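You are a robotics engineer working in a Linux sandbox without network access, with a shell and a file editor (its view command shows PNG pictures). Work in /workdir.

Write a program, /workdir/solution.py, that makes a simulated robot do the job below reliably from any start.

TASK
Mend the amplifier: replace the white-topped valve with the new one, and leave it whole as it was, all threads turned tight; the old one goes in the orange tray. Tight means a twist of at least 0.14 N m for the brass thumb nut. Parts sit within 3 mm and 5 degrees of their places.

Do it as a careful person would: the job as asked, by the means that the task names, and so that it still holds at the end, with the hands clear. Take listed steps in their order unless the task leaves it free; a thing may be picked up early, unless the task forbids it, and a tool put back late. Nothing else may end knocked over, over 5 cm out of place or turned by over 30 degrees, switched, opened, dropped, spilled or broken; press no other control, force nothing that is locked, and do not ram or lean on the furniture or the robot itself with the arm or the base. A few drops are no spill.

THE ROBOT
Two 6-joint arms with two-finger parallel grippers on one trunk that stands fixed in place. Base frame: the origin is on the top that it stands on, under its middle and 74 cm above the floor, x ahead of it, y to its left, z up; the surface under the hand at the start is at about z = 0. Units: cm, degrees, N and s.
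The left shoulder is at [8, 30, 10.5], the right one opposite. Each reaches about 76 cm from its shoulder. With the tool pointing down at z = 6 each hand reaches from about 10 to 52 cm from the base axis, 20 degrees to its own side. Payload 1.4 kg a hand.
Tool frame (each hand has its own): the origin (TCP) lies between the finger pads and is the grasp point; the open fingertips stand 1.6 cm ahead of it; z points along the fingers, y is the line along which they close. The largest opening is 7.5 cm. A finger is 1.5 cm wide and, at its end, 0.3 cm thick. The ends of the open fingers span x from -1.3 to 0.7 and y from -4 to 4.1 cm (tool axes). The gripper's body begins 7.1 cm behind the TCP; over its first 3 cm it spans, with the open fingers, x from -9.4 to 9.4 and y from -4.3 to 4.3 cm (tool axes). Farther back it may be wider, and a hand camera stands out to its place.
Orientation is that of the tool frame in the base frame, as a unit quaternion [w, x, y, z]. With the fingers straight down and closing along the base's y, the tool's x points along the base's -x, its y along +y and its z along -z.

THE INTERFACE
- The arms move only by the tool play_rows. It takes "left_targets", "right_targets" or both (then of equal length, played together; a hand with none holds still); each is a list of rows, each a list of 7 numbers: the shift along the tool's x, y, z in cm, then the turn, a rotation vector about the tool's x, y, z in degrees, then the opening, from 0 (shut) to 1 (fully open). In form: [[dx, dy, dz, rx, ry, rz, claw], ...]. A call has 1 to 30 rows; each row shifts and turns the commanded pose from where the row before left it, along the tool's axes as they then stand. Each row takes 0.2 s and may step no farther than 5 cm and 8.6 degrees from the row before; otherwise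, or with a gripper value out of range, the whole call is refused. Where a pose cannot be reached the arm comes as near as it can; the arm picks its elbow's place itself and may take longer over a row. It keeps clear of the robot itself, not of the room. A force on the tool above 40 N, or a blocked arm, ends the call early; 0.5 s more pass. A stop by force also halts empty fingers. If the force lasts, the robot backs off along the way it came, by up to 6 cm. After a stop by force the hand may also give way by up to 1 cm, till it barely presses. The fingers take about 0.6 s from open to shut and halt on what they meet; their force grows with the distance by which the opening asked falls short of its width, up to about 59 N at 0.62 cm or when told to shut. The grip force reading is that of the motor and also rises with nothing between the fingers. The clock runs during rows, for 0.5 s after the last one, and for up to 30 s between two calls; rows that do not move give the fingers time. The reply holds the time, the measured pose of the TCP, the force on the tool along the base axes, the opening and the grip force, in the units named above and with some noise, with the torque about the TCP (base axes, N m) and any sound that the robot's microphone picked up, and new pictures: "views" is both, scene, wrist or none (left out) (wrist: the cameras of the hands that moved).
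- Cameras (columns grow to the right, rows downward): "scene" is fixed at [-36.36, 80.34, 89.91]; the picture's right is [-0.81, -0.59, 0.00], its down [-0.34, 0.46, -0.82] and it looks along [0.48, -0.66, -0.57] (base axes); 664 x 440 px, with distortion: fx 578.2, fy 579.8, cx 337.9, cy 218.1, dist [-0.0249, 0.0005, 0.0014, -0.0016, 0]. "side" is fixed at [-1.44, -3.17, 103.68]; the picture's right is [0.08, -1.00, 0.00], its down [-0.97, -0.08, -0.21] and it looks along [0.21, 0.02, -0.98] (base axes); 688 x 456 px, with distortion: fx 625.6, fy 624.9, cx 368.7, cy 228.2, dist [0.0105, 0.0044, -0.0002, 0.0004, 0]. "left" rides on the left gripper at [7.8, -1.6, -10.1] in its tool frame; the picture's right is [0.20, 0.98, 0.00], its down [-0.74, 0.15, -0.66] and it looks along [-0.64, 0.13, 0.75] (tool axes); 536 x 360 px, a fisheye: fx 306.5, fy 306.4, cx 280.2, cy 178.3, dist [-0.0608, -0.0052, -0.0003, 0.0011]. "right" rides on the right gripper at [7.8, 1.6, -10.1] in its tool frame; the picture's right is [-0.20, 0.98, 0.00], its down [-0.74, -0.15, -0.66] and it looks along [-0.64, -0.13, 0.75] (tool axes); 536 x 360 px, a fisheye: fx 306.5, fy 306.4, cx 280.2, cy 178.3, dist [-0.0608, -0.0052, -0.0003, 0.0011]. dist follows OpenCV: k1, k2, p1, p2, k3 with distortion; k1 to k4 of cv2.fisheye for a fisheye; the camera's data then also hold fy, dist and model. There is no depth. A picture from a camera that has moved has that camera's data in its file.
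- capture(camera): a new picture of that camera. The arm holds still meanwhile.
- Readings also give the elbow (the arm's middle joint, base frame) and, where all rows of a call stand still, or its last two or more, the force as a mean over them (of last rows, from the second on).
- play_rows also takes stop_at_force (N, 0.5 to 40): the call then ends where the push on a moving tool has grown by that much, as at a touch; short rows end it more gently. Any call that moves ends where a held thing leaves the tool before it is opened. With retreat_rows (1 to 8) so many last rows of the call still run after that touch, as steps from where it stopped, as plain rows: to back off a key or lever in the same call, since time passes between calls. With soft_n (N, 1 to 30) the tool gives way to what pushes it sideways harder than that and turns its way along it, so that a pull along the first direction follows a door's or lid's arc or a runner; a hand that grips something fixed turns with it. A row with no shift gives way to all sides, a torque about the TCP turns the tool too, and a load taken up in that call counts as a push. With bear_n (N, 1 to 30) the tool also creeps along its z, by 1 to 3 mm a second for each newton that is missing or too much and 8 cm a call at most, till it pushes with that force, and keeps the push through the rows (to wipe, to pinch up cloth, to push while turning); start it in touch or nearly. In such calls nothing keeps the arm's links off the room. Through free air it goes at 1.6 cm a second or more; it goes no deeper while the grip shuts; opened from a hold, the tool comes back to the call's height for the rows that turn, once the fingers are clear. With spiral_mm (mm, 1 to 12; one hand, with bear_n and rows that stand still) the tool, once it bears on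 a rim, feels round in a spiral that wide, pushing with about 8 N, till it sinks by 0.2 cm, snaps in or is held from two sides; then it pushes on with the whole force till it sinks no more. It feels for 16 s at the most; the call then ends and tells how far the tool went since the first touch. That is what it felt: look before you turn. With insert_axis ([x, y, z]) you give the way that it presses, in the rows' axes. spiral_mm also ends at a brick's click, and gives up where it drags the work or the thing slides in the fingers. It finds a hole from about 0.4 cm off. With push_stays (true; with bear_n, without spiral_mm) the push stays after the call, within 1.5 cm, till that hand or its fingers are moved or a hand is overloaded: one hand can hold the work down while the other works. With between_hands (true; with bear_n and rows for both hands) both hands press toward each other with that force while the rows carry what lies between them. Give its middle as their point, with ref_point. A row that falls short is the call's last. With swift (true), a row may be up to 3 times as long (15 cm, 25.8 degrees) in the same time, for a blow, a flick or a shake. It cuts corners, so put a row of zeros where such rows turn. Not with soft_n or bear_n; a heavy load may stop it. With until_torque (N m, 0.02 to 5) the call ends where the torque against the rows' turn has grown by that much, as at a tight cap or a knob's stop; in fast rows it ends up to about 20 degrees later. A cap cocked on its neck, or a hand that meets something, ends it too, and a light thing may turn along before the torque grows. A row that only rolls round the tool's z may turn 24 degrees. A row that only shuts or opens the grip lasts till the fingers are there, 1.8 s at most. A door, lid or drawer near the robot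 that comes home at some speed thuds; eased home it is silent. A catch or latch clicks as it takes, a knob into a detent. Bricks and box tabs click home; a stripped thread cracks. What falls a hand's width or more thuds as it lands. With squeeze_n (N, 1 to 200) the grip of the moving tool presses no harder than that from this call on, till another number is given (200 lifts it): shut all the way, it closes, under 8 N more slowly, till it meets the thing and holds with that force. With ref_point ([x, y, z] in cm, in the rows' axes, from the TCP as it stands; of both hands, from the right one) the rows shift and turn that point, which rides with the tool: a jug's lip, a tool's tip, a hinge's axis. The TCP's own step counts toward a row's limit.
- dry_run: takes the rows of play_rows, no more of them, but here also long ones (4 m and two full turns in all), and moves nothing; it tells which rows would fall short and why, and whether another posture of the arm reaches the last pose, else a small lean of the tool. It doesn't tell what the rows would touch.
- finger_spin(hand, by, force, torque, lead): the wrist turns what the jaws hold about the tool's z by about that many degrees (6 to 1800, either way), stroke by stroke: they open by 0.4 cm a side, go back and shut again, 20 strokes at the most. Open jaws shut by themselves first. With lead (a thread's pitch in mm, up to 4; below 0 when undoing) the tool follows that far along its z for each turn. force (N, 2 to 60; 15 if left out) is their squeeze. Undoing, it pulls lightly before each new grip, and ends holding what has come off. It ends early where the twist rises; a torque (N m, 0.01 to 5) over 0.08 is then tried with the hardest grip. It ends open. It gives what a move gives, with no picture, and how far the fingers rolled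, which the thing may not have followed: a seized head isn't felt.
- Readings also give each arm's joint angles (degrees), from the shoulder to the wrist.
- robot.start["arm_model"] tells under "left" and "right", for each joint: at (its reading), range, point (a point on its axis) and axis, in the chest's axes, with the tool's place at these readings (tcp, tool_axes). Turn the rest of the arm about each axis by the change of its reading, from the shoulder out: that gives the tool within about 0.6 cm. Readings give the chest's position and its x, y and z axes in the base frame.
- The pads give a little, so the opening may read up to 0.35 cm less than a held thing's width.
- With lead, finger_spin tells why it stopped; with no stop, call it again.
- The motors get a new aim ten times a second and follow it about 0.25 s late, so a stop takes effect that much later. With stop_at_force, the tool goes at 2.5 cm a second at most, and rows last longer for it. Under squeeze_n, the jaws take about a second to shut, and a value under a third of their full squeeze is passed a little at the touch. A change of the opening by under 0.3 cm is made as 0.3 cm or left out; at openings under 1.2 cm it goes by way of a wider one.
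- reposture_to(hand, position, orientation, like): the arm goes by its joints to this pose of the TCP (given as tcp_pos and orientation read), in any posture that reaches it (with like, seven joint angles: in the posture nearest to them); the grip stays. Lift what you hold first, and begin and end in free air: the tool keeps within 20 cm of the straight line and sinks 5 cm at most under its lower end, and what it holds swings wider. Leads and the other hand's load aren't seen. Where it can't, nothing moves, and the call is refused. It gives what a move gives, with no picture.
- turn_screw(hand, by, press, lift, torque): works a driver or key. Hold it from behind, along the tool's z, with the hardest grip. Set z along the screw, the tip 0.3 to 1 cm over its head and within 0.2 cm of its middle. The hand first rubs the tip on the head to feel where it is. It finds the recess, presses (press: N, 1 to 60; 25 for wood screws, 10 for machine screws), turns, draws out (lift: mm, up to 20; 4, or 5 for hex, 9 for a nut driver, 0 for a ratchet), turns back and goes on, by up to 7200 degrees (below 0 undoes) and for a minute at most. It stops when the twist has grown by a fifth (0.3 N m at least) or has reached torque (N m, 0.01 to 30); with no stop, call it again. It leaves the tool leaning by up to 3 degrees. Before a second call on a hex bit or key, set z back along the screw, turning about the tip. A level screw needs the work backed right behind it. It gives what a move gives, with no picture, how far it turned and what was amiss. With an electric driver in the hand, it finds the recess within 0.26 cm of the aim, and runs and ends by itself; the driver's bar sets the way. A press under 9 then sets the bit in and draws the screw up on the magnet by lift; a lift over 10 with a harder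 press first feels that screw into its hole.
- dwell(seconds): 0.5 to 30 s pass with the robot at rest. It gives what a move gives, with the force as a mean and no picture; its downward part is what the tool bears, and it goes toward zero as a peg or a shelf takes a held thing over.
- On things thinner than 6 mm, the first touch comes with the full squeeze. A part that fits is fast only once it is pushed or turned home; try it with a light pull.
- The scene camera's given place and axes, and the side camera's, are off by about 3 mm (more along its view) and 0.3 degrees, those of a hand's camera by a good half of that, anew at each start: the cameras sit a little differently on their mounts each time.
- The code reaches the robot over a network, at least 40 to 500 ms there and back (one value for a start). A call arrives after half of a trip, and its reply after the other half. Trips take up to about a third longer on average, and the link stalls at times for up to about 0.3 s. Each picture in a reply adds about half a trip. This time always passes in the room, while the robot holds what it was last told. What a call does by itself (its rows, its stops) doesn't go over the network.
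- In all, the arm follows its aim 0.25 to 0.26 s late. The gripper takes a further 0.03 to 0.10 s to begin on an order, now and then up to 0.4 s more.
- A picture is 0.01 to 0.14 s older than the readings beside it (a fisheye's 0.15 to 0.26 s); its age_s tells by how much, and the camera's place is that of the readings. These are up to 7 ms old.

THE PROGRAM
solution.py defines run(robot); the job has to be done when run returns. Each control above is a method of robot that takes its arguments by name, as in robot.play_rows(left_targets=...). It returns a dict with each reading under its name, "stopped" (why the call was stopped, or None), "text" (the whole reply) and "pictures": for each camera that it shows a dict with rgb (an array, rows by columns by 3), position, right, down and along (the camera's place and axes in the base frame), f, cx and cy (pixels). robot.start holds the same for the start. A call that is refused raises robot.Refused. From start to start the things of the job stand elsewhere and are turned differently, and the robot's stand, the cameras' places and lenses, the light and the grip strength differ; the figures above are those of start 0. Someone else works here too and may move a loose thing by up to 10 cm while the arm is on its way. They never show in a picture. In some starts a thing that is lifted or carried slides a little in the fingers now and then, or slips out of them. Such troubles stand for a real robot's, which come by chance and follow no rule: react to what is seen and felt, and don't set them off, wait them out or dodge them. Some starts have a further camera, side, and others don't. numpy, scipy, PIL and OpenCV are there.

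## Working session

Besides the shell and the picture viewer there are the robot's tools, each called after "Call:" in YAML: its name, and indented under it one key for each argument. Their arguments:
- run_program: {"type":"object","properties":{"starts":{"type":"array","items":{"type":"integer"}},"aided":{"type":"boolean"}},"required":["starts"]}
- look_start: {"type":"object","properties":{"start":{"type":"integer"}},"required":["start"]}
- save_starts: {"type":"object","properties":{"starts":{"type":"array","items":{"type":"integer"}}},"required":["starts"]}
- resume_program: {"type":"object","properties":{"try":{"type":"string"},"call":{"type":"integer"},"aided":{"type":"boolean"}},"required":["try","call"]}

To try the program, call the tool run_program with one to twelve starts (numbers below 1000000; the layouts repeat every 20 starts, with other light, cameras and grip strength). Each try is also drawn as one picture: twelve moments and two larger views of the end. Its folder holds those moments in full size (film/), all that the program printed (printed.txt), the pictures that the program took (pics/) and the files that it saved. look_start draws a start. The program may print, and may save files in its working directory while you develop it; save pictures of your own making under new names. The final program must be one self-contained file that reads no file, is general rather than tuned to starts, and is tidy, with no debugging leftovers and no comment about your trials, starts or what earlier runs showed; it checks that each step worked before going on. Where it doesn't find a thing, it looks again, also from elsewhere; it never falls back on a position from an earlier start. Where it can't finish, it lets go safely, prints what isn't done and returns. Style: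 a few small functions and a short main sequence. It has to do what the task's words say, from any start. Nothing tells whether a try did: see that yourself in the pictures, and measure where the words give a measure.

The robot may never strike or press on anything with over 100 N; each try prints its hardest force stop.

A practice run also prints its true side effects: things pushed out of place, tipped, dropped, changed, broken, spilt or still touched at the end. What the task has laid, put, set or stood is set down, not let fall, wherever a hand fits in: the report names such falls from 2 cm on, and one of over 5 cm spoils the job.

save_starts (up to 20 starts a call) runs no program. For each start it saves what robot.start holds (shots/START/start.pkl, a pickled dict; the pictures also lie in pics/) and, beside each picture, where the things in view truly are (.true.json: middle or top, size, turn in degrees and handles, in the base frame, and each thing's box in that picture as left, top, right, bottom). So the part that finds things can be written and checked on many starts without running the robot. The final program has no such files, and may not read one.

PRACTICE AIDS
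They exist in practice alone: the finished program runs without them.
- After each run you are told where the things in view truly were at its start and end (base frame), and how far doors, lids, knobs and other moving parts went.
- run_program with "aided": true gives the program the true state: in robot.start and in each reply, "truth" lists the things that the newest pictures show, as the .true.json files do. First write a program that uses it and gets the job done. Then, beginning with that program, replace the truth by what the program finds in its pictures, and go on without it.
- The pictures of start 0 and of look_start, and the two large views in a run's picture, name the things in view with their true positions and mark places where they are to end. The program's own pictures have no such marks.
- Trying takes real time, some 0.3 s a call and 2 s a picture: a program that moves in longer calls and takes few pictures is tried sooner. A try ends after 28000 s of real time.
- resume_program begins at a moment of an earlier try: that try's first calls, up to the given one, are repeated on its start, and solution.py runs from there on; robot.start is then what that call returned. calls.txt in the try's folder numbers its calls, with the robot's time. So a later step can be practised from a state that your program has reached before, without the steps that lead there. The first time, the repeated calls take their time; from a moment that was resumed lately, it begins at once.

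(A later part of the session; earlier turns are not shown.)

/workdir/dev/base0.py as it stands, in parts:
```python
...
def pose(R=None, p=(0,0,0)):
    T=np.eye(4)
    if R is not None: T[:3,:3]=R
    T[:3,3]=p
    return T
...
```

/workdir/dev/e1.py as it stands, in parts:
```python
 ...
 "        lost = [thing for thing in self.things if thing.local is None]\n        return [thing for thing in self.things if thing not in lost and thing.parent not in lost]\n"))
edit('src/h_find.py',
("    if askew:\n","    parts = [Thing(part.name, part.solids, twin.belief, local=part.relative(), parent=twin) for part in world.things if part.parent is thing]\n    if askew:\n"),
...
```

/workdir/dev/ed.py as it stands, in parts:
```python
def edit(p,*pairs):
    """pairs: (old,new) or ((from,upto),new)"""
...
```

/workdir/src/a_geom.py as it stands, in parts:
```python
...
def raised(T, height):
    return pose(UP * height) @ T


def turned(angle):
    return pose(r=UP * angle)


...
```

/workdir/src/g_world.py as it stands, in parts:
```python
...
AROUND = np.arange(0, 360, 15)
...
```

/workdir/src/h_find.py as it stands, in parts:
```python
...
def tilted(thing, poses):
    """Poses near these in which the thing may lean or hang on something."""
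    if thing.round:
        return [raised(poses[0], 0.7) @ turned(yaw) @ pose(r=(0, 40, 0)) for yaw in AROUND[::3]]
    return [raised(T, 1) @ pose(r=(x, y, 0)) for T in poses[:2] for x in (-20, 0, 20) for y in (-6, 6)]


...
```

```bash
cd /workdir; cat dev/ed.py; cat > dev/e15.py <<'EOF'
from ed import edit
edit('src/h_find.py',
 ('''        return [raised(poses[0], 0.7) @ turned(yaw) @ pose(r=(0, 40, 0)) for yaw in AROUND[::3]]
''','''        return [raised(poses[0], 0.7) @ turned(yaw) @ pose(r=(0, 40, 0)) for yaw in AROUND[::3] if poses[0][2, 3] > 1]
'''))
EOF
PYTHONPATH=dev python3 dev/e15.py; cat dev/fakeall.sh; cat dev/fake.py; cat dev/mkfault.py dev/fault_body.py dev/mk27.sh; cat dev/build.py
```

```text
def edit(p,*pairs):
    """pairs: (old,new) or ((from,upto),new)"""
    p='/workdir/'+p; s=open(p).read()
    for a,b in pairs:
        if isinstance(a,tuple):
            i=s.index(a[0]); j=s.index(a[1],i) if a[1] else len(s); s=s[:i]+b+s[j:]
        else:
            assert s.count(a)==1,(p,a,s.count(a)); s=s.replace(a,b)
    open(p,'w').write(s)
cd /workdir/dev; export OMP_NUM_THREADS=1 OPENBLAS_NUM_THREADS=1
echo ${@:-$(seq 0 19)} | tr ' ' '\n' | xargs -P2 -I{} sh -c 'echo "{}: $(timeout 280 python3 fake.py {} 1 2>&1 | grep -v withdraw | cut -c1-90 | tail -5 | sed "s/The new valve is in.*/OK/" | tr "\n" " ")"'
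"""fake.py start: runs solution.py on a kinematic stand-in (no vision, no physics)"""
import sys,os,json,glob,pickle,time
D='/tmp/fake/'+sys.argv[1]; os.makedirs(D,exist_ok=True); os.chdir(D)
exec(compile(open('/workdir/solution.py').read(),'/workdir/solution.py','exec'))
def all_truth(n):
    out={}
    for m in (n,(n+20)%40):
        for f in glob.glob(f'/workdir/shots/{m}/pics/*.true.json'):
            j=json.load(open(f))
            for t in (j if isinstance(j,list) else j.get('things',[])):
                if 'centre' in t: out[t['name'],tuple(t['centre'])]=t
    return list(out.values())
class Fake:
    class Refused(Exception): pass
    def __init__(s,n):
        s.start=pickle.load(open(f'/workdir/shots/{n}/start.pkl','rb')); s.start['truth']=all_truth(n); s.t=0
        s.cmd={h:tool_pose(s.start,h) for h in ('left','right')}; s.ch={h:Chain(s.start,h) for h in s.cmd}; s.q={h:s.ch[h].solve(s.cmd[h]) for h in s.cmd}; s.w={h:7.5 for h in s.cmd}; s.thick={h:0 for h in s.cmd}
    def resume(s):
        import base64,zlib
        st=pickle.loads(zlib.decompress(base64.b64decode(CKPT)))['state']; s.start.update(st['reading'])
        for h,a in zip(s.cmd,st['arms']): s.cmd[h]=a['command']; s.q[h]=s.ch[h].solve(tool_pose(s.start,h)); s.w[h]=s.start[h+'_gripper_width']
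    def reply(s):
        r=dict(time=round(s.t,1),stopped=None,text='',pictures={})
        for h in s.cmd:
            T=s.ch[h].tool(s.q[h]); r[h+'_tcp_pos']=T[:3,3].tolist(); r[h+'_orientation']=np.roll(Rotation.from_matrix(T[:3,:3]).as_quat(),1).tolist(); r[h+'_gripper_width']=s.w[h]
        return r
    def play_rows(s,**k):
        for h in s.cmd:
            rows=k.get(h+'_targets',[]); assert len(rows)<=30
            for r in rows:
                f=3 if k.get('swift') else 1; assert norm(np.array(r[:3]))<=5*f and norm(np.array(r[3:6]))<=8.6*f and 0<=r[6]<=1,r
                s.cmd[h]=s.cmd[h]@pose(r[:3],r[3:6]); c=s.ch[h].solve(s.cmd[h]); s.q[h]=np.clip(s.q[h],c-FRICTION,c+FRICTION); s.w[h]=r[6]*7.5 or s.thick[h]; s.t+=.2
        s.t+=.7; return s.reply()
    def dwell(s,seconds): return s.reply()
    def reposture_to(s,**k): return s.reply()
    def capture(s,camera): return dict(stopped=None,text='',pictures={camera:s.start['pictures'][camera]})
def _match(w,view,things):
    for t in things: w.belief.forget(t.block,np.zeros(6))
    return {t:.9 for t in things}
World.match=_match
NAMES={'amplifier':'valve amplifier','tray':'orange tray','valve holder':'valve holder','new valve':'valve'}
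def candidates(views,thing):
    g=[t for t in TRUTH if t['name']==NAMES[thing.name] and (t['name']!='valve' or t['centre'][2]<3)]
    if not g: h=[t for t in TRUTH if t['name']=='valve holder'][0]['centre']; g=[dict(centre=(h[0],h[1]+44),yaw=20)]
    g=g[0]; return [pose([*g['centre'][:2],0],UP*(g['yaw']+90*(thing.name=='new valve')))]
def recognise(w,views,thing,poses,askew=0): list(views); thing.put(poses[0]); w.chart([]); return True
def carve(heights,view):
    g=GRID[::2,::2]; H=np.zeros_like(heights); h=[t for t in TRUTH if t['name']=='valve holder'][0]['centre']
    H[(g[...,1]<h[1]-21)|(g[...,0]>h[0]+25)]=28
    for t in TRUTH:
        if 'leaflet' in t['name'] or 'micro' in t['name'] or 'foam' in t['name']:
            d=g-t['centre']
            if 'leaflet' in t['name']: H=np.maximum(H,((abs(d[...,1])<20)*np.clip((d[...,0]+7)*3.3,0,28)).astype(int))
            else: H[norm(d[...,:2])<3]=8
    d=g-h-[20,23,0]; H=np.maximum(H,((abs(d[...,1])<20)*np.clip((d[...,0]+8)*3.3,0,28)).astype(int))
    for y in (-30,30): H[(abs(g[...,0]-6)<5)&(abs(g[...,1]-y)<10)]=4
    H[norm(g)<6]=12
    return H
def pick_out_old_valve(w): w.old=w.valves[1]
def check_places(w,s): pass
def locate(w,t):
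    T=t.pose(); k=0 if t.keyed or T[2,2]>.7 else 1 if T[2,2]<-.7 else 2
    if t is not w.guard: t.put(pose(t.middle()*[1,1,0],UP*heading(T[:3,2]))@t.rests[k])
    if t.round and k<2: find_neck(w,t); t.put(pose(t.middle()*[1,1,0])@t.rests[k])
_clamp=clamp
def clamp(arm,thing,*a): arm.world.robot.thick[arm.side]=thing.width-.1; _clamp(arm,thing,*a)
_stroke=stroke
def stroke(arm,nut,grips,way,s): _stroke(arm,nut,grips,way,s); nut.local=nut.local.copy(); nut.local[2,3]=np.clip(nut.local[2,3]+way*.3,14.8,15.4)
Arm.press=lambda a,T,p,f:a.slide(T)
_tight=is_tight
def white_in_tray(w): look_at(w,w.tray.middle(),27); return True
def find_roll(w,v): v.put(v.relative()@turned(100))
def is_tight(a,n,g): _tight(a,n,g); return True
if __name__=='__main__':
    np.random.seed(int(sys.argv[1])); t=time.time(); r=Fake(int(sys.argv[1])); TRUTH=r.start['truth']; 'CKPT' in globals() and r.resume(); run(r); print(''.join(open('log.txt').readlines()[-int(sys.argv[2]):]),'sim %.0f cpu %.0f calls %d'%(r.t,time.time()-t,NCALL[0]))
"""mkfault.py START:name:count:(dx,dy,dz|flip|wall|tight) ... -> x_fault.py"""
import sys,pickle,numpy as np
F=[]
for a in sys.argv[1:]:
    n,name,count,d=a.split(':'); s=pickle.load(open(f'/workdir/shots/{n}/start.pkl','rb'))
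    F.append((list(map(float,s['pictures']['scene']['position']))+list(map(float,s['left_tcp_pos'])),name,int(count),d if d.isalpha() else eval(d)))
open('x_fault.py','w').write(f'FAULTS={F!r}\n'+open('fault_body.py').read())
s=open('../src/i_handle.py').read(); s=s[s.index('def park('):s.index('def line_up')]
s=s.replace('def park(','def park_inverted(').replace('else up - abs','else -up - abs').replace('may_turn=False','may_turn=thing is world.guard').replace('thing.rests[k % 2 * rng.integers(len(thing.rests))]','thing.rests[rng.integers(1,len(thing.rests)) if k%2 else 1]')
open('x_fault.py','a').write(s)
s=open('../src/i_handle.py').read()
a=s[s.index('def plan_handover('):s.index('def clamp')]; b=s[s.index('def hand_over('):s.index('def nudge')]
open('x_fault.py','a').write(a.replace('raised(grips[b[j]], 4.5)','raised(grips[b[j]], -4.5*np.sign(grips[b[j]][2,2]))')+b.replace('* 4.5','* -4.5*np.sign(grip[2,2])'))

_carry=carry; _count={}; _wake=wake; _nudge=nudge
def _mine(w):
    s=w.robot.start; key=np.r_[s['pictures']['scene']['position'],s['left_tcp_pos']]
    return [f[1:] for f in FAULTS if abs(key-f[0]).max()<.03]
def wake(w):
    w.new.all_grips=w.new.grips
    if any(f[2]=='tight' for f in _mine(w)):
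        z=apply(w.new.grips,[PAD])[:,0,2]; w.new.grips=w.new.grips[z>4]; print('test: few grips')
    if any(f[2]=='noside' for f in _mine(w)): w.cameras=w.cameras[:1]; print('test: no side')
    if any(f[2]=='handfind' for f in _mine(w)): _count['blind']=1; w.cameras=w.cameras[:1]; print('test: hand find')
    _wake(w)
_identify=identify
def identify(w,t,views,hints=()):
    if t is w.amplifier and _count.get('blind') and not hints:
        views=[v for v in views if v.camera.parent]
        if not views: return False
    return _identify(w,t,views,hints)
def nudge(w,t):
    _nudge(w,t); w.new.grips=w.new.all_grips
def carry(arm,place):
    t=arm.held; w=arm.world
    _count[t.name]=_count.get(t.name,0)+1
    for name,count,d in _mine(w):
        if t.name.replace(' ','_')==name and _count[t.name]==count and d not in('tight','noside','handfind','invert'):
            print('test drop',name,'at call',NCALL[0]); P('TEST DROP',NCALL[0])
            if d=='flip':
                T=random_poses(w.rng,150000,(15,-35,3),(45,35,16)); T=T[(T[:,2,2]<.3)&((abs(T[:,2,0])<.3)|t.round)]
                pts=apply(T,t.balls[:,:3]); T=T[(w.distance(pts*[1,1,0]+UP,[t]).min(1)>2.5)&(pts[...,2].min(1)>1.5)]
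                T=T[arm.margin(holding(arm,T),OPEN,[t])>1]
                if not len(T): print('no flip pose'); continue
                k=np.argmin(T[:,2,2]*25+T[:,2,3]); P('flip',len(T),T[k,:3,3],lean(T[k])); print('flip',T[k,:3,3],lean(T[k]))
                arm.travel(arm.solve(holding(arm,T[k])))
            else: arm.slide(pose(w.amplifier.pose()[:3,:3]@d)@arm.tool())
            arm.jaws(t.width+1.5); arm.jaws(0,25)
    return _carry(arm,place)
_take_off=take_off
def take_off(w,t):
    inv_=[f for f in _mine(w) if f[2]=='invert' and f[0]==t.name.replace(' ','_') and (t is w.guard or t is w.nuts[f[1]])]
    _take_off(w,t) if t.parent or not inv_ else None
    if inv_ and _count.get('inv',0)<3:
        _count['inv']=_count.get('inv',0)+1
        for _ in range(4):
            if t.pose()[2,2]<-.9: print('test: inverted',t.name,NCALL[0]); break
            P('TEST INVERT',NCALL[0]); park_inverted(w,t,t.middle())
python3 mkfault.py 20:guard:0:invert 23:guard:0:invert 26:guard:0:invert 31:guard:0:invert 22:thumb_nut:0:invert 25:thumb_nut:1:invert 27:thumb_nut:0:invert 33:thumb_nut:1:invert "38:x:0:noside" "24:thumb_nut:3:(0,0,8)" "36:guard:2:(0,0,9)" "32:thumb_nut:4:(0,0,10)"; sed -i 's/ + 2.5 \* righted//' x_fault.py; python3 build.py x_fault.py
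"""build.py [experiment.py] [checkpoint.pkl] | build.py final"""
import sys,glob,base64,zlib,pickle
a=sys.argv[1:]
src=''.join(open(f).read() for f in sorted(glob.glob('/workdir/src/[a-z]_*.py')))
if a==['final']:
    src=''.join(l for l in src.splitlines(True) if '# DEV' not in l).rstrip()+'\n'
else:
    for x in a:
        if x.endswith('.py'): src+=open(x).read()+'\n'
        else: src+='CKPT=%r\n'%base64.b64encode(zlib.compress(open(x,'rb').read())); print('resume at call',pickle.load(open(x,'rb'))['n'])
    src+=open('/workdir/dev/hooks.py').read()
compile(src,'s','exec'); open('/workdir/solution.py','w').write(src)
```

```bash
cd /workdir; cat src/e_arm.py; ls shots | head -50 | tr '\n' ' '; ls runs | tail -20
```

```text
OPEN = 7.5
FRICTION = np.array([0.3, 0.45, 0.5, 0.45, 0.5, 0.3])
STIFFNESS = np.array([1.45, 1.45, 1.45, 0.155, 0.155, 0.14])
PLAY = np.full(6, 0.15)
REST = np.array([15.0, -20.0, 75.0, 75.0, 90.0, 0.0])
MAST = np.array([(0, 0, 2, 5.4), (0, 0, 7.5, 4.8)] + [(0.5 - 0.36 * h, 0, 7.3 + h, 3.2) for h in range(4, 50, 3)])
PLINTH = np.array([(4, y, -5, 7.5) for y in range(-24, 25, 4)])


def tool_pose(reading, side):
    return pose(reading[side + "_tcp_pos"], Rotation.from_quat(np.roll(reading[side + "_orientation"], -1)).as_matrix())


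def camera_pose(picture):
    axes = np.transpose([picture["right"], picture["down"], picture["along"]])
    return pose(picture["position"], Rotation.from_matrix(axes).as_matrix())


def gaps(a, a_radii, b, b_radii):
    """The least gap between two sets of balls."""
    squares = np.sum(a * a, -1)[..., None] + np.sum(b * b, -1)[..., None, :] - 2 * a @ np.swapaxes(b, -1, -2)
    return (np.sqrt(np.abs(squares)) - a_radii[:, None] - b_radii).min((-1, -2))


class Arm:
    """An arm with its hand and camera. Poses are true ones; joint angles are as the motors read them."""

    def __init__(self, world, side):
        start, belief = world.robot.start, world.belief
        self.world, self.side, self.chain = world, side, Chain(start, side)
        self.offset, self.play = belief.add(np.array([1.2, 1.2, 1.2, 2, 2, 2])), belief.add(PLAY)
        self.foot, self.camera, self.hand = (Thing(name, [], belief) for name in ("foot", side, "hand"))
        self.foot.put(pose(self.chain.points[0]), [0.7, 0.7, 0.5, 0.4, 0.4, 0.1])
        self.camera.put(inv(tool_pose(start, side)) @ camera_pose(start["pictures"][side]), np.full(6, 0.18), self)
        self.hand.put(np.eye(4), parent=self)
        self.command, self.bias, self.opening = tool_pose(start, side), np.zeros(6), OPEN
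        self.aim = self.joints = self.chain.solve(self.command)
        self.held, self.adrift = None, False
        self.update()

    def read(self, name):
        return np.asarray(self.world.reading[f"{self.side}_{name}"], float)

    def update(self):
        """Take in a new reading; what was known of the joints' play fades as they move."""
        before, self.joints = self.joints, self.chain.solve(tool_pose(self.world.reading, self.side))
        self.world.belief.forget(self.play, PLAY, 0.95 * np.exp(-np.abs(self.joints - before).max() / 40))
        self.world.belief.loosen(self.offset, 0.004 * np.sqrt(np.abs(self.joints - before)))
        self.hand.solids = hand_solids(round(float(self.read("gripper_width")), 1))

    def check_hold(self):
        if self.held and self.read("gripper_width") < self.held.width - 0.8:
            thing, self.held, self.adrift = self.held, None, True
            thing.move_to(None, FLAT)
            raise Failed(f"the {thing.name} slipped out of the fingers")

    def blocks(self):
        return [*self.offset, *self.play, *self.foot.block]

    def pose(self, x=None):
        return self.tool(x=x)

    def tool(self, q=None, x=None):
        x = self.world.belief.mean if x is None else x
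        q = self.joints if q is None else q
        return self.foot.pose(x) @ inv(self.foot.local) @ self.chain.tool(q + x[self.offset] + x[self.play])

    def solve(self, T):
        x = self.world.belief.mean
        return self.chain.solve(self.foot.local @ inv(self.foot.pose()) @ T) - x[self.offset] - x[self.play]

    def bulk(self, width=None):
        return hand_balls(self.read("gripper_width") if width is None else width, self.camera.local[1, 3])

    def limbs(self, q=None):
        return np.column_stack(self.chain.balls(self.joints if q is None else q))

    def filled(self, q=None):
        """Balls that fill this arm and its hand; the fingers come first."""
        return np.vstack([np.c_[apply(self.tool(q), self.bulk()[:, :3]), self.bulk()[:, 3] + 0.6], self.limbs(q)])

    def clearance(self, q, balls, ignore, other, table=1):
        """For each posture the least gap from the hand (these balls) and the arm to the room and the robot."""
        hand, radii = apply(self.tool(q), balls[:, :3]), balls[:, 3]
        limbs, sizes = self.chain.balls(q)
        moving, fixed = (np.concatenate([hand, limbs[:, 9:]], 1), np.r_[radii, sizes[9:]]), np.vstack([MAST, PLINTH, other])
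        return np.minimum.reduce([(self.world.distance(moving[0], ignore) - moving[1]).min(1),
                                  (self.world.distance(limbs[:, 2:13], ignore, clutter=False) - sizes[2:13] - 1).min(1),
                                  (moving[0][..., 2] - moving[1]).min(1) * table,
                                  gaps(hand, radii, limbs[:, :7], sizes[:7]), gaps(*moving, fixed[:, :3], fixed[:, 3])])

    def margin(self, T, width=None, ignore=(), other=None):
        """For tool poses: the clearance, negative out of reach. The other arm is at rest, or else fills the given balls."""
        other = self.world.other(self).filled(REST) if other is None else other
        q = self.solve(np.reshape(T, (-1, 4, 4)))
        margin = np.minimum(self.chain.room(q) - 1.5, 30) / 2
        reached = np.flatnonzero(margin > 0)
        for some in (reached[k:k + 1000] for k in range(0, len(reached), 1000)):
            margin[some] = np.minimum(margin[some] + 0.2, self.clearance(q[some], self.bulk(width), ignore, other, table=4))
        return margin.reshape(np.shape(T)[:-2])

    def route(self, goal, wanted):
        """Postures that lead to the goal, keeping the wanted clearance away from the ends (RRT-connect)."""
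        start, rng = self.joints, np.random.default_rng(0)
        ends, balls, load = np.array([start, goal]), self.bulk(max(self.opening, self.read("gripper_width"))), self.held
        if load:
            balls = np.vstack([balls, np.c_[apply(load.relative(), load.balls[:, :3]), load.balls[:, 3]]])
        clearance = functools.partial(self.clearance, balls=balls, ignore=[load], other=self.world.other(self).filled())
        slack = clearance(ends) - 0.1

        def free(a, b):
            q = np.linspace(a, b, int(np.abs(b - a).max() / 1.5) + 2)
            needed = np.minimum(wanted, (slack + 0.03 * wanted * np.abs(q[:, None] - ends).max(-1)).min(1))
            return all((clearance(q[k::4]) >= needed[k::4]).all() for k in range(min(4, len(q))))

        def upwards(path):
            new = self.solve(raised(self.tool(path[-1]), 2.5))
            rises = len(path) < 6 and self.chain.room(new) > 0 and norm(new - path[-1]) < 25 and free(path[-1], new)
            return [path] + (upwards(path + [new]) if rises else [])

        trees = [upwards([start]), upwards([goal])]
        for k in range(1200):
            tree, other = trees[k % 2], trees[1 - k % 2]
            path = tree[rng.integers(len(tree))]
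            if k:
                step = rng.normal(size=6) * [12, 8, 8, 10, 12, 20] + (REST - path[-1]) * [0, 0.4, 0.6, 0.3, 0.3, 0]
                new = np.clip(path[-1] + step * rng.uniform(0.1, 1.3), self.chain.low + 2, self.chain.high - 2)
                if abs(new[4] - 90) > 70 or not free(path[-1], new):
                    continue
                path = path + [new]
                tree.append(path)
            back = min(other, key=lambda p: norm(p[-1] - path[-1]) * rng.uniform(1, 1.5))
            if free(path[-1], back[-1]):
                path = (path + back[::-1])[::1 - 2 * (k % 2)]
                short = [0]
                while short[-1] < len(path) - 1:
                    i = short[-1]
                    short.append(next(j for j in range(len(path) - 1, i, -1) if j == i + 1 or free(path[i], path[j])))
                return [path[i] for i in short]
        return None

    def run_rows(self, postures, **options):
        """Send postures as rows, ahead of each joint by its friction. Returns False if the robot ended them early."""
        self.regain_command()
        last, commands = self.joints, []
        ahead = self.chain.solve(self.command) - self.bias - last
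        for q in postures:
            ahead = np.clip(ahead + 4 * (q - last), -FRICTION, FRICTION)
            commands.append(q + self.bias + ahead)
            self.aim = last = q
        poses = self.chain.tool(np.clip(commands, self.chain.low, self.chain.high))
        poses = np.vstack([between(a, b, 4.9, 25 if "swift" in options else 8.55) for a, b in zip([self.command, *poses], poses)])
        for first in range(0, len(poses), 30):
            part = poses[first:first + 30]
            steps = inv(np.array([self.command, *part[:-1]])) @ part
            rows = np.c_[steps[:, :3, 3], rotvec(steps), np.full(len(steps), self.opening / OPEN)]
            reply = self.world.call("play_rows", **{self.side + "_targets": rows.tolist()}, **options)
            self.command = part[-1]
            if reply["stopped"] or "out of reach" in reply["text"]:
                self.aim, self.adrift = self.joints, True
                return False
        return True

    def regain_command(self):
        """After a stop the robot's commanded pose is unknown: set it to the measured one."""
        if self.adrift:
            self.command = tool_pose(self.world.reading, self.side)
            with contextlib.suppress(self.world.robot.Refused):
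                self.world.call("reposture_to", hand=self.side, position=self.read("tcp_pos").tolist(),
                                orientation=self.read("orientation").tolist(), like=self.read("joint angles").tolist())
                self.adrift = False

    def travel(self, goal):
        """Go to a posture on a way that is clear of everything."""
        if np.abs(goal - self.joints).max() < 1:
            return
        path = self.route(goal, 2.0) or self.route(goal, 0.8) or self.route(goal, 0.4)
        if path is None:
            raise Failed(f"no free way for the {self.side} arm")
        dense = np.vstack([np.linspace(a, b, 60) for a, b in zip(path, path[1:])])
        steps = inv(self.tool(dense[:-1])) @ self.tool(dense[1:])
        cost = np.r_[0, np.cumsum(np.maximum(norm(steps[:, :3, 3]) / 2.5, norm(rotvec(steps)) / 8) + 1e-6)]
        n = int(cost[-1]) + 3
        pace = np.cumsum(np.minimum(np.minimum(np.arange(n) + 1, n - np.arange(n)) / 3, 1))
        rows = np.transpose([np.interp(pace / pace[-1] * cost[-1], cost, joint) for joint in dense.T])
        if not self.run_rows([*rows, goal]):
            raise Failed(f"the {self.side} arm was stopped on its way")

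    def retreat(self):
        """Draw the hand out of a tight spot by the freest short way, then go to rest."""
        if np.abs(self.joints - REST).max() > 2:
            T, self.adrift = self.tool(), True
            ways = np.array([between(T, pose(way * 2.5) @ T @ pose(r=(0, -tilt, 0)), 0.51, 9)
                             for way in (UP, -T[:3, 2], T[:3, 0], -T[:3, 0]) for tilt in (0, 10, 20)])
            margins = np.minimum(self.margin(ways, ignore=[self.held], other=self.world.other(self).filled()), 2)
            self.run_rows(self.solve(ways[np.argmax(margins.sum(1) - 0.2 * np.arange(len(ways)))]))
            self.travel(REST)

    def slide(self, T, step=0.6, **options):
        """Move the tool straight to a pose."""
        postures = self.solve(between(self.tool(), T, step, 4))
        if self.chain.room(postures).min() < -2:
            raise Failed(f"the {self.side} arm does not reach")
        return self.run_rows(postures, **options)

    def settle(self, T, point=(0, 0, 1), within=0.08, tries=6):
        """Bring a point of the tool exactly to where it lies at a nearby pose, learning the joints' sag."""
        for _ in range(tries):
            if not self.slide(T):
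                raise Failed(f"the {self.side} arm was stopped")
            miss = apply(self.tool(), point) - apply(T, point)
            if norm(miss * [1, 1, 0.6]) < within:
                break
            self.bias = np.clip(self.bias + 0.5 * (self.aim - self.joints), -1.2, 1.2)
        if norm(miss) > 0.7:
            self.bias *= 0
            raise Failed(f"the {self.side} arm is held up")

    def levers(self, q, point):
        """How far (m) a point of the tool moves along the base axes for a radian of each joint."""
        q = q[..., None, :]
        return ((self.tool(q + np.eye(6) * 0.01) - self.tool(q)) @ [*point, 1])[..., :3] / np.radians(1)

    def side_force(self, T):
        """For tool poses: the sideways force that the soft joints add to each newton of a pull straight up."""
        levers = self.levers(np.nan_to_num(self.solve(T)), PAD)
        force = np.linalg.pinv(np.swapaxes(levers, -1, -2) / STIFFNESS @ levers)[..., 2]
        return norm(force[..., :2]) / force[..., 2]

    def press(self, T, point, force):
        """Aim at a pose and bear upwards with this force (N) at a point of the tool, allowing for the soft joints."""
        q = self.solve(T)
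        return self.run_rows(np.linspace(self.aim, q + force * self.levers(q, point)[:, 2] / STIFFNESS, 4)[1:])

    def jaws(self, opening, squeeze=200):
        self.opening = opening
        if self.world.call("play_rows", **{self.side + "_targets": [[0] * 6 + [opening / OPEN]]}, squeeze_n=squeeze)["stopped"]:
            self.adrift = True
        return float(self.read("gripper_width"))


0 1 10 11 12 13 14 15 16 17 18 19 2 20 21 22 23 24 25 26 27 28 29 3 30 31 32 33 34 35 36 37 38 39 4 5 6 7 8 9 030_start131
030_start132
030_start133
030_start134
030_start135
031_start124
031_start126
031_start130
032_start10
032_start13
032_start14
032_start19
032_start2
032_start23
032_start29
032_start30
032_start34
032_start4
032_start6
032_start9
```

```bash
cd /workdir/dev; sed -i 's/^def find_roll(w,v): v.put(v.relative()@turned(100))$/def find_roll(w,v): v.put(v.relative()@turned(100)); return True/' fake.py; grep -n find_roll fake.py; python3 build.py; time bash fakeall.sh 0 3 7 10 13 19; cp ../final_030.py ../solution.py
```

```text
72:def find_roll(w,v): v.put(v.relative()@turned(100)); return True
3: OK cpu 21 s, memory 270 MB  sim 547 cpu 20 calls 362 
0: OK cpu 22 s, memory 272 MB  sim 566 cpu 22 calls 362 
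7: OK cpu 19 s, memory 280 MB  sim 545 cpu 19 calls 361 
10: OK cpu 21 s, memory 275 MB  sim 569 cpu 21 calls 366 
13: OK cpu 19 s, memory 287 MB  sim 530 cpu 19 calls 360 
19: OK cpu 18 s, memory 281 MB  sim 517 cpu 18 calls 360 
real	1m1.617s
user	1m55.083s
sys	0m3.604s
```

```bash
cd /workdir/dev; python3 mkfault.py "0:thumb_nut:1:(4,0,-1.2)" "1:thumb_nut:2:(-4,0,-1.2)" "2:thumb_nut:1:(0.4,0,-0.3)" "3:thumb_nut:2:(0,0.5,-0.2)" "4:thumb_nut:1:(0,-3.3,0)" "5:thumb_nut:2:(0,3.3,0)" "6:thumb_nut:1:(-1.5,0,0)" "7:thumb_nut:2:(0.8,0,0)" "8:thumb_nut:1:(0.5,0.3,0)" "9:thumb_nut:2:(0,0,0)" "19:thumb_nut:1:(0,-0.7,0)" "11:thumb_nut:2:(-1.5,0.5,0)"; python3 build.py x_fault.py; cp -r ../src ../src_033; wc -l ../solution.py
```

```text
2171 ../solution.py
```

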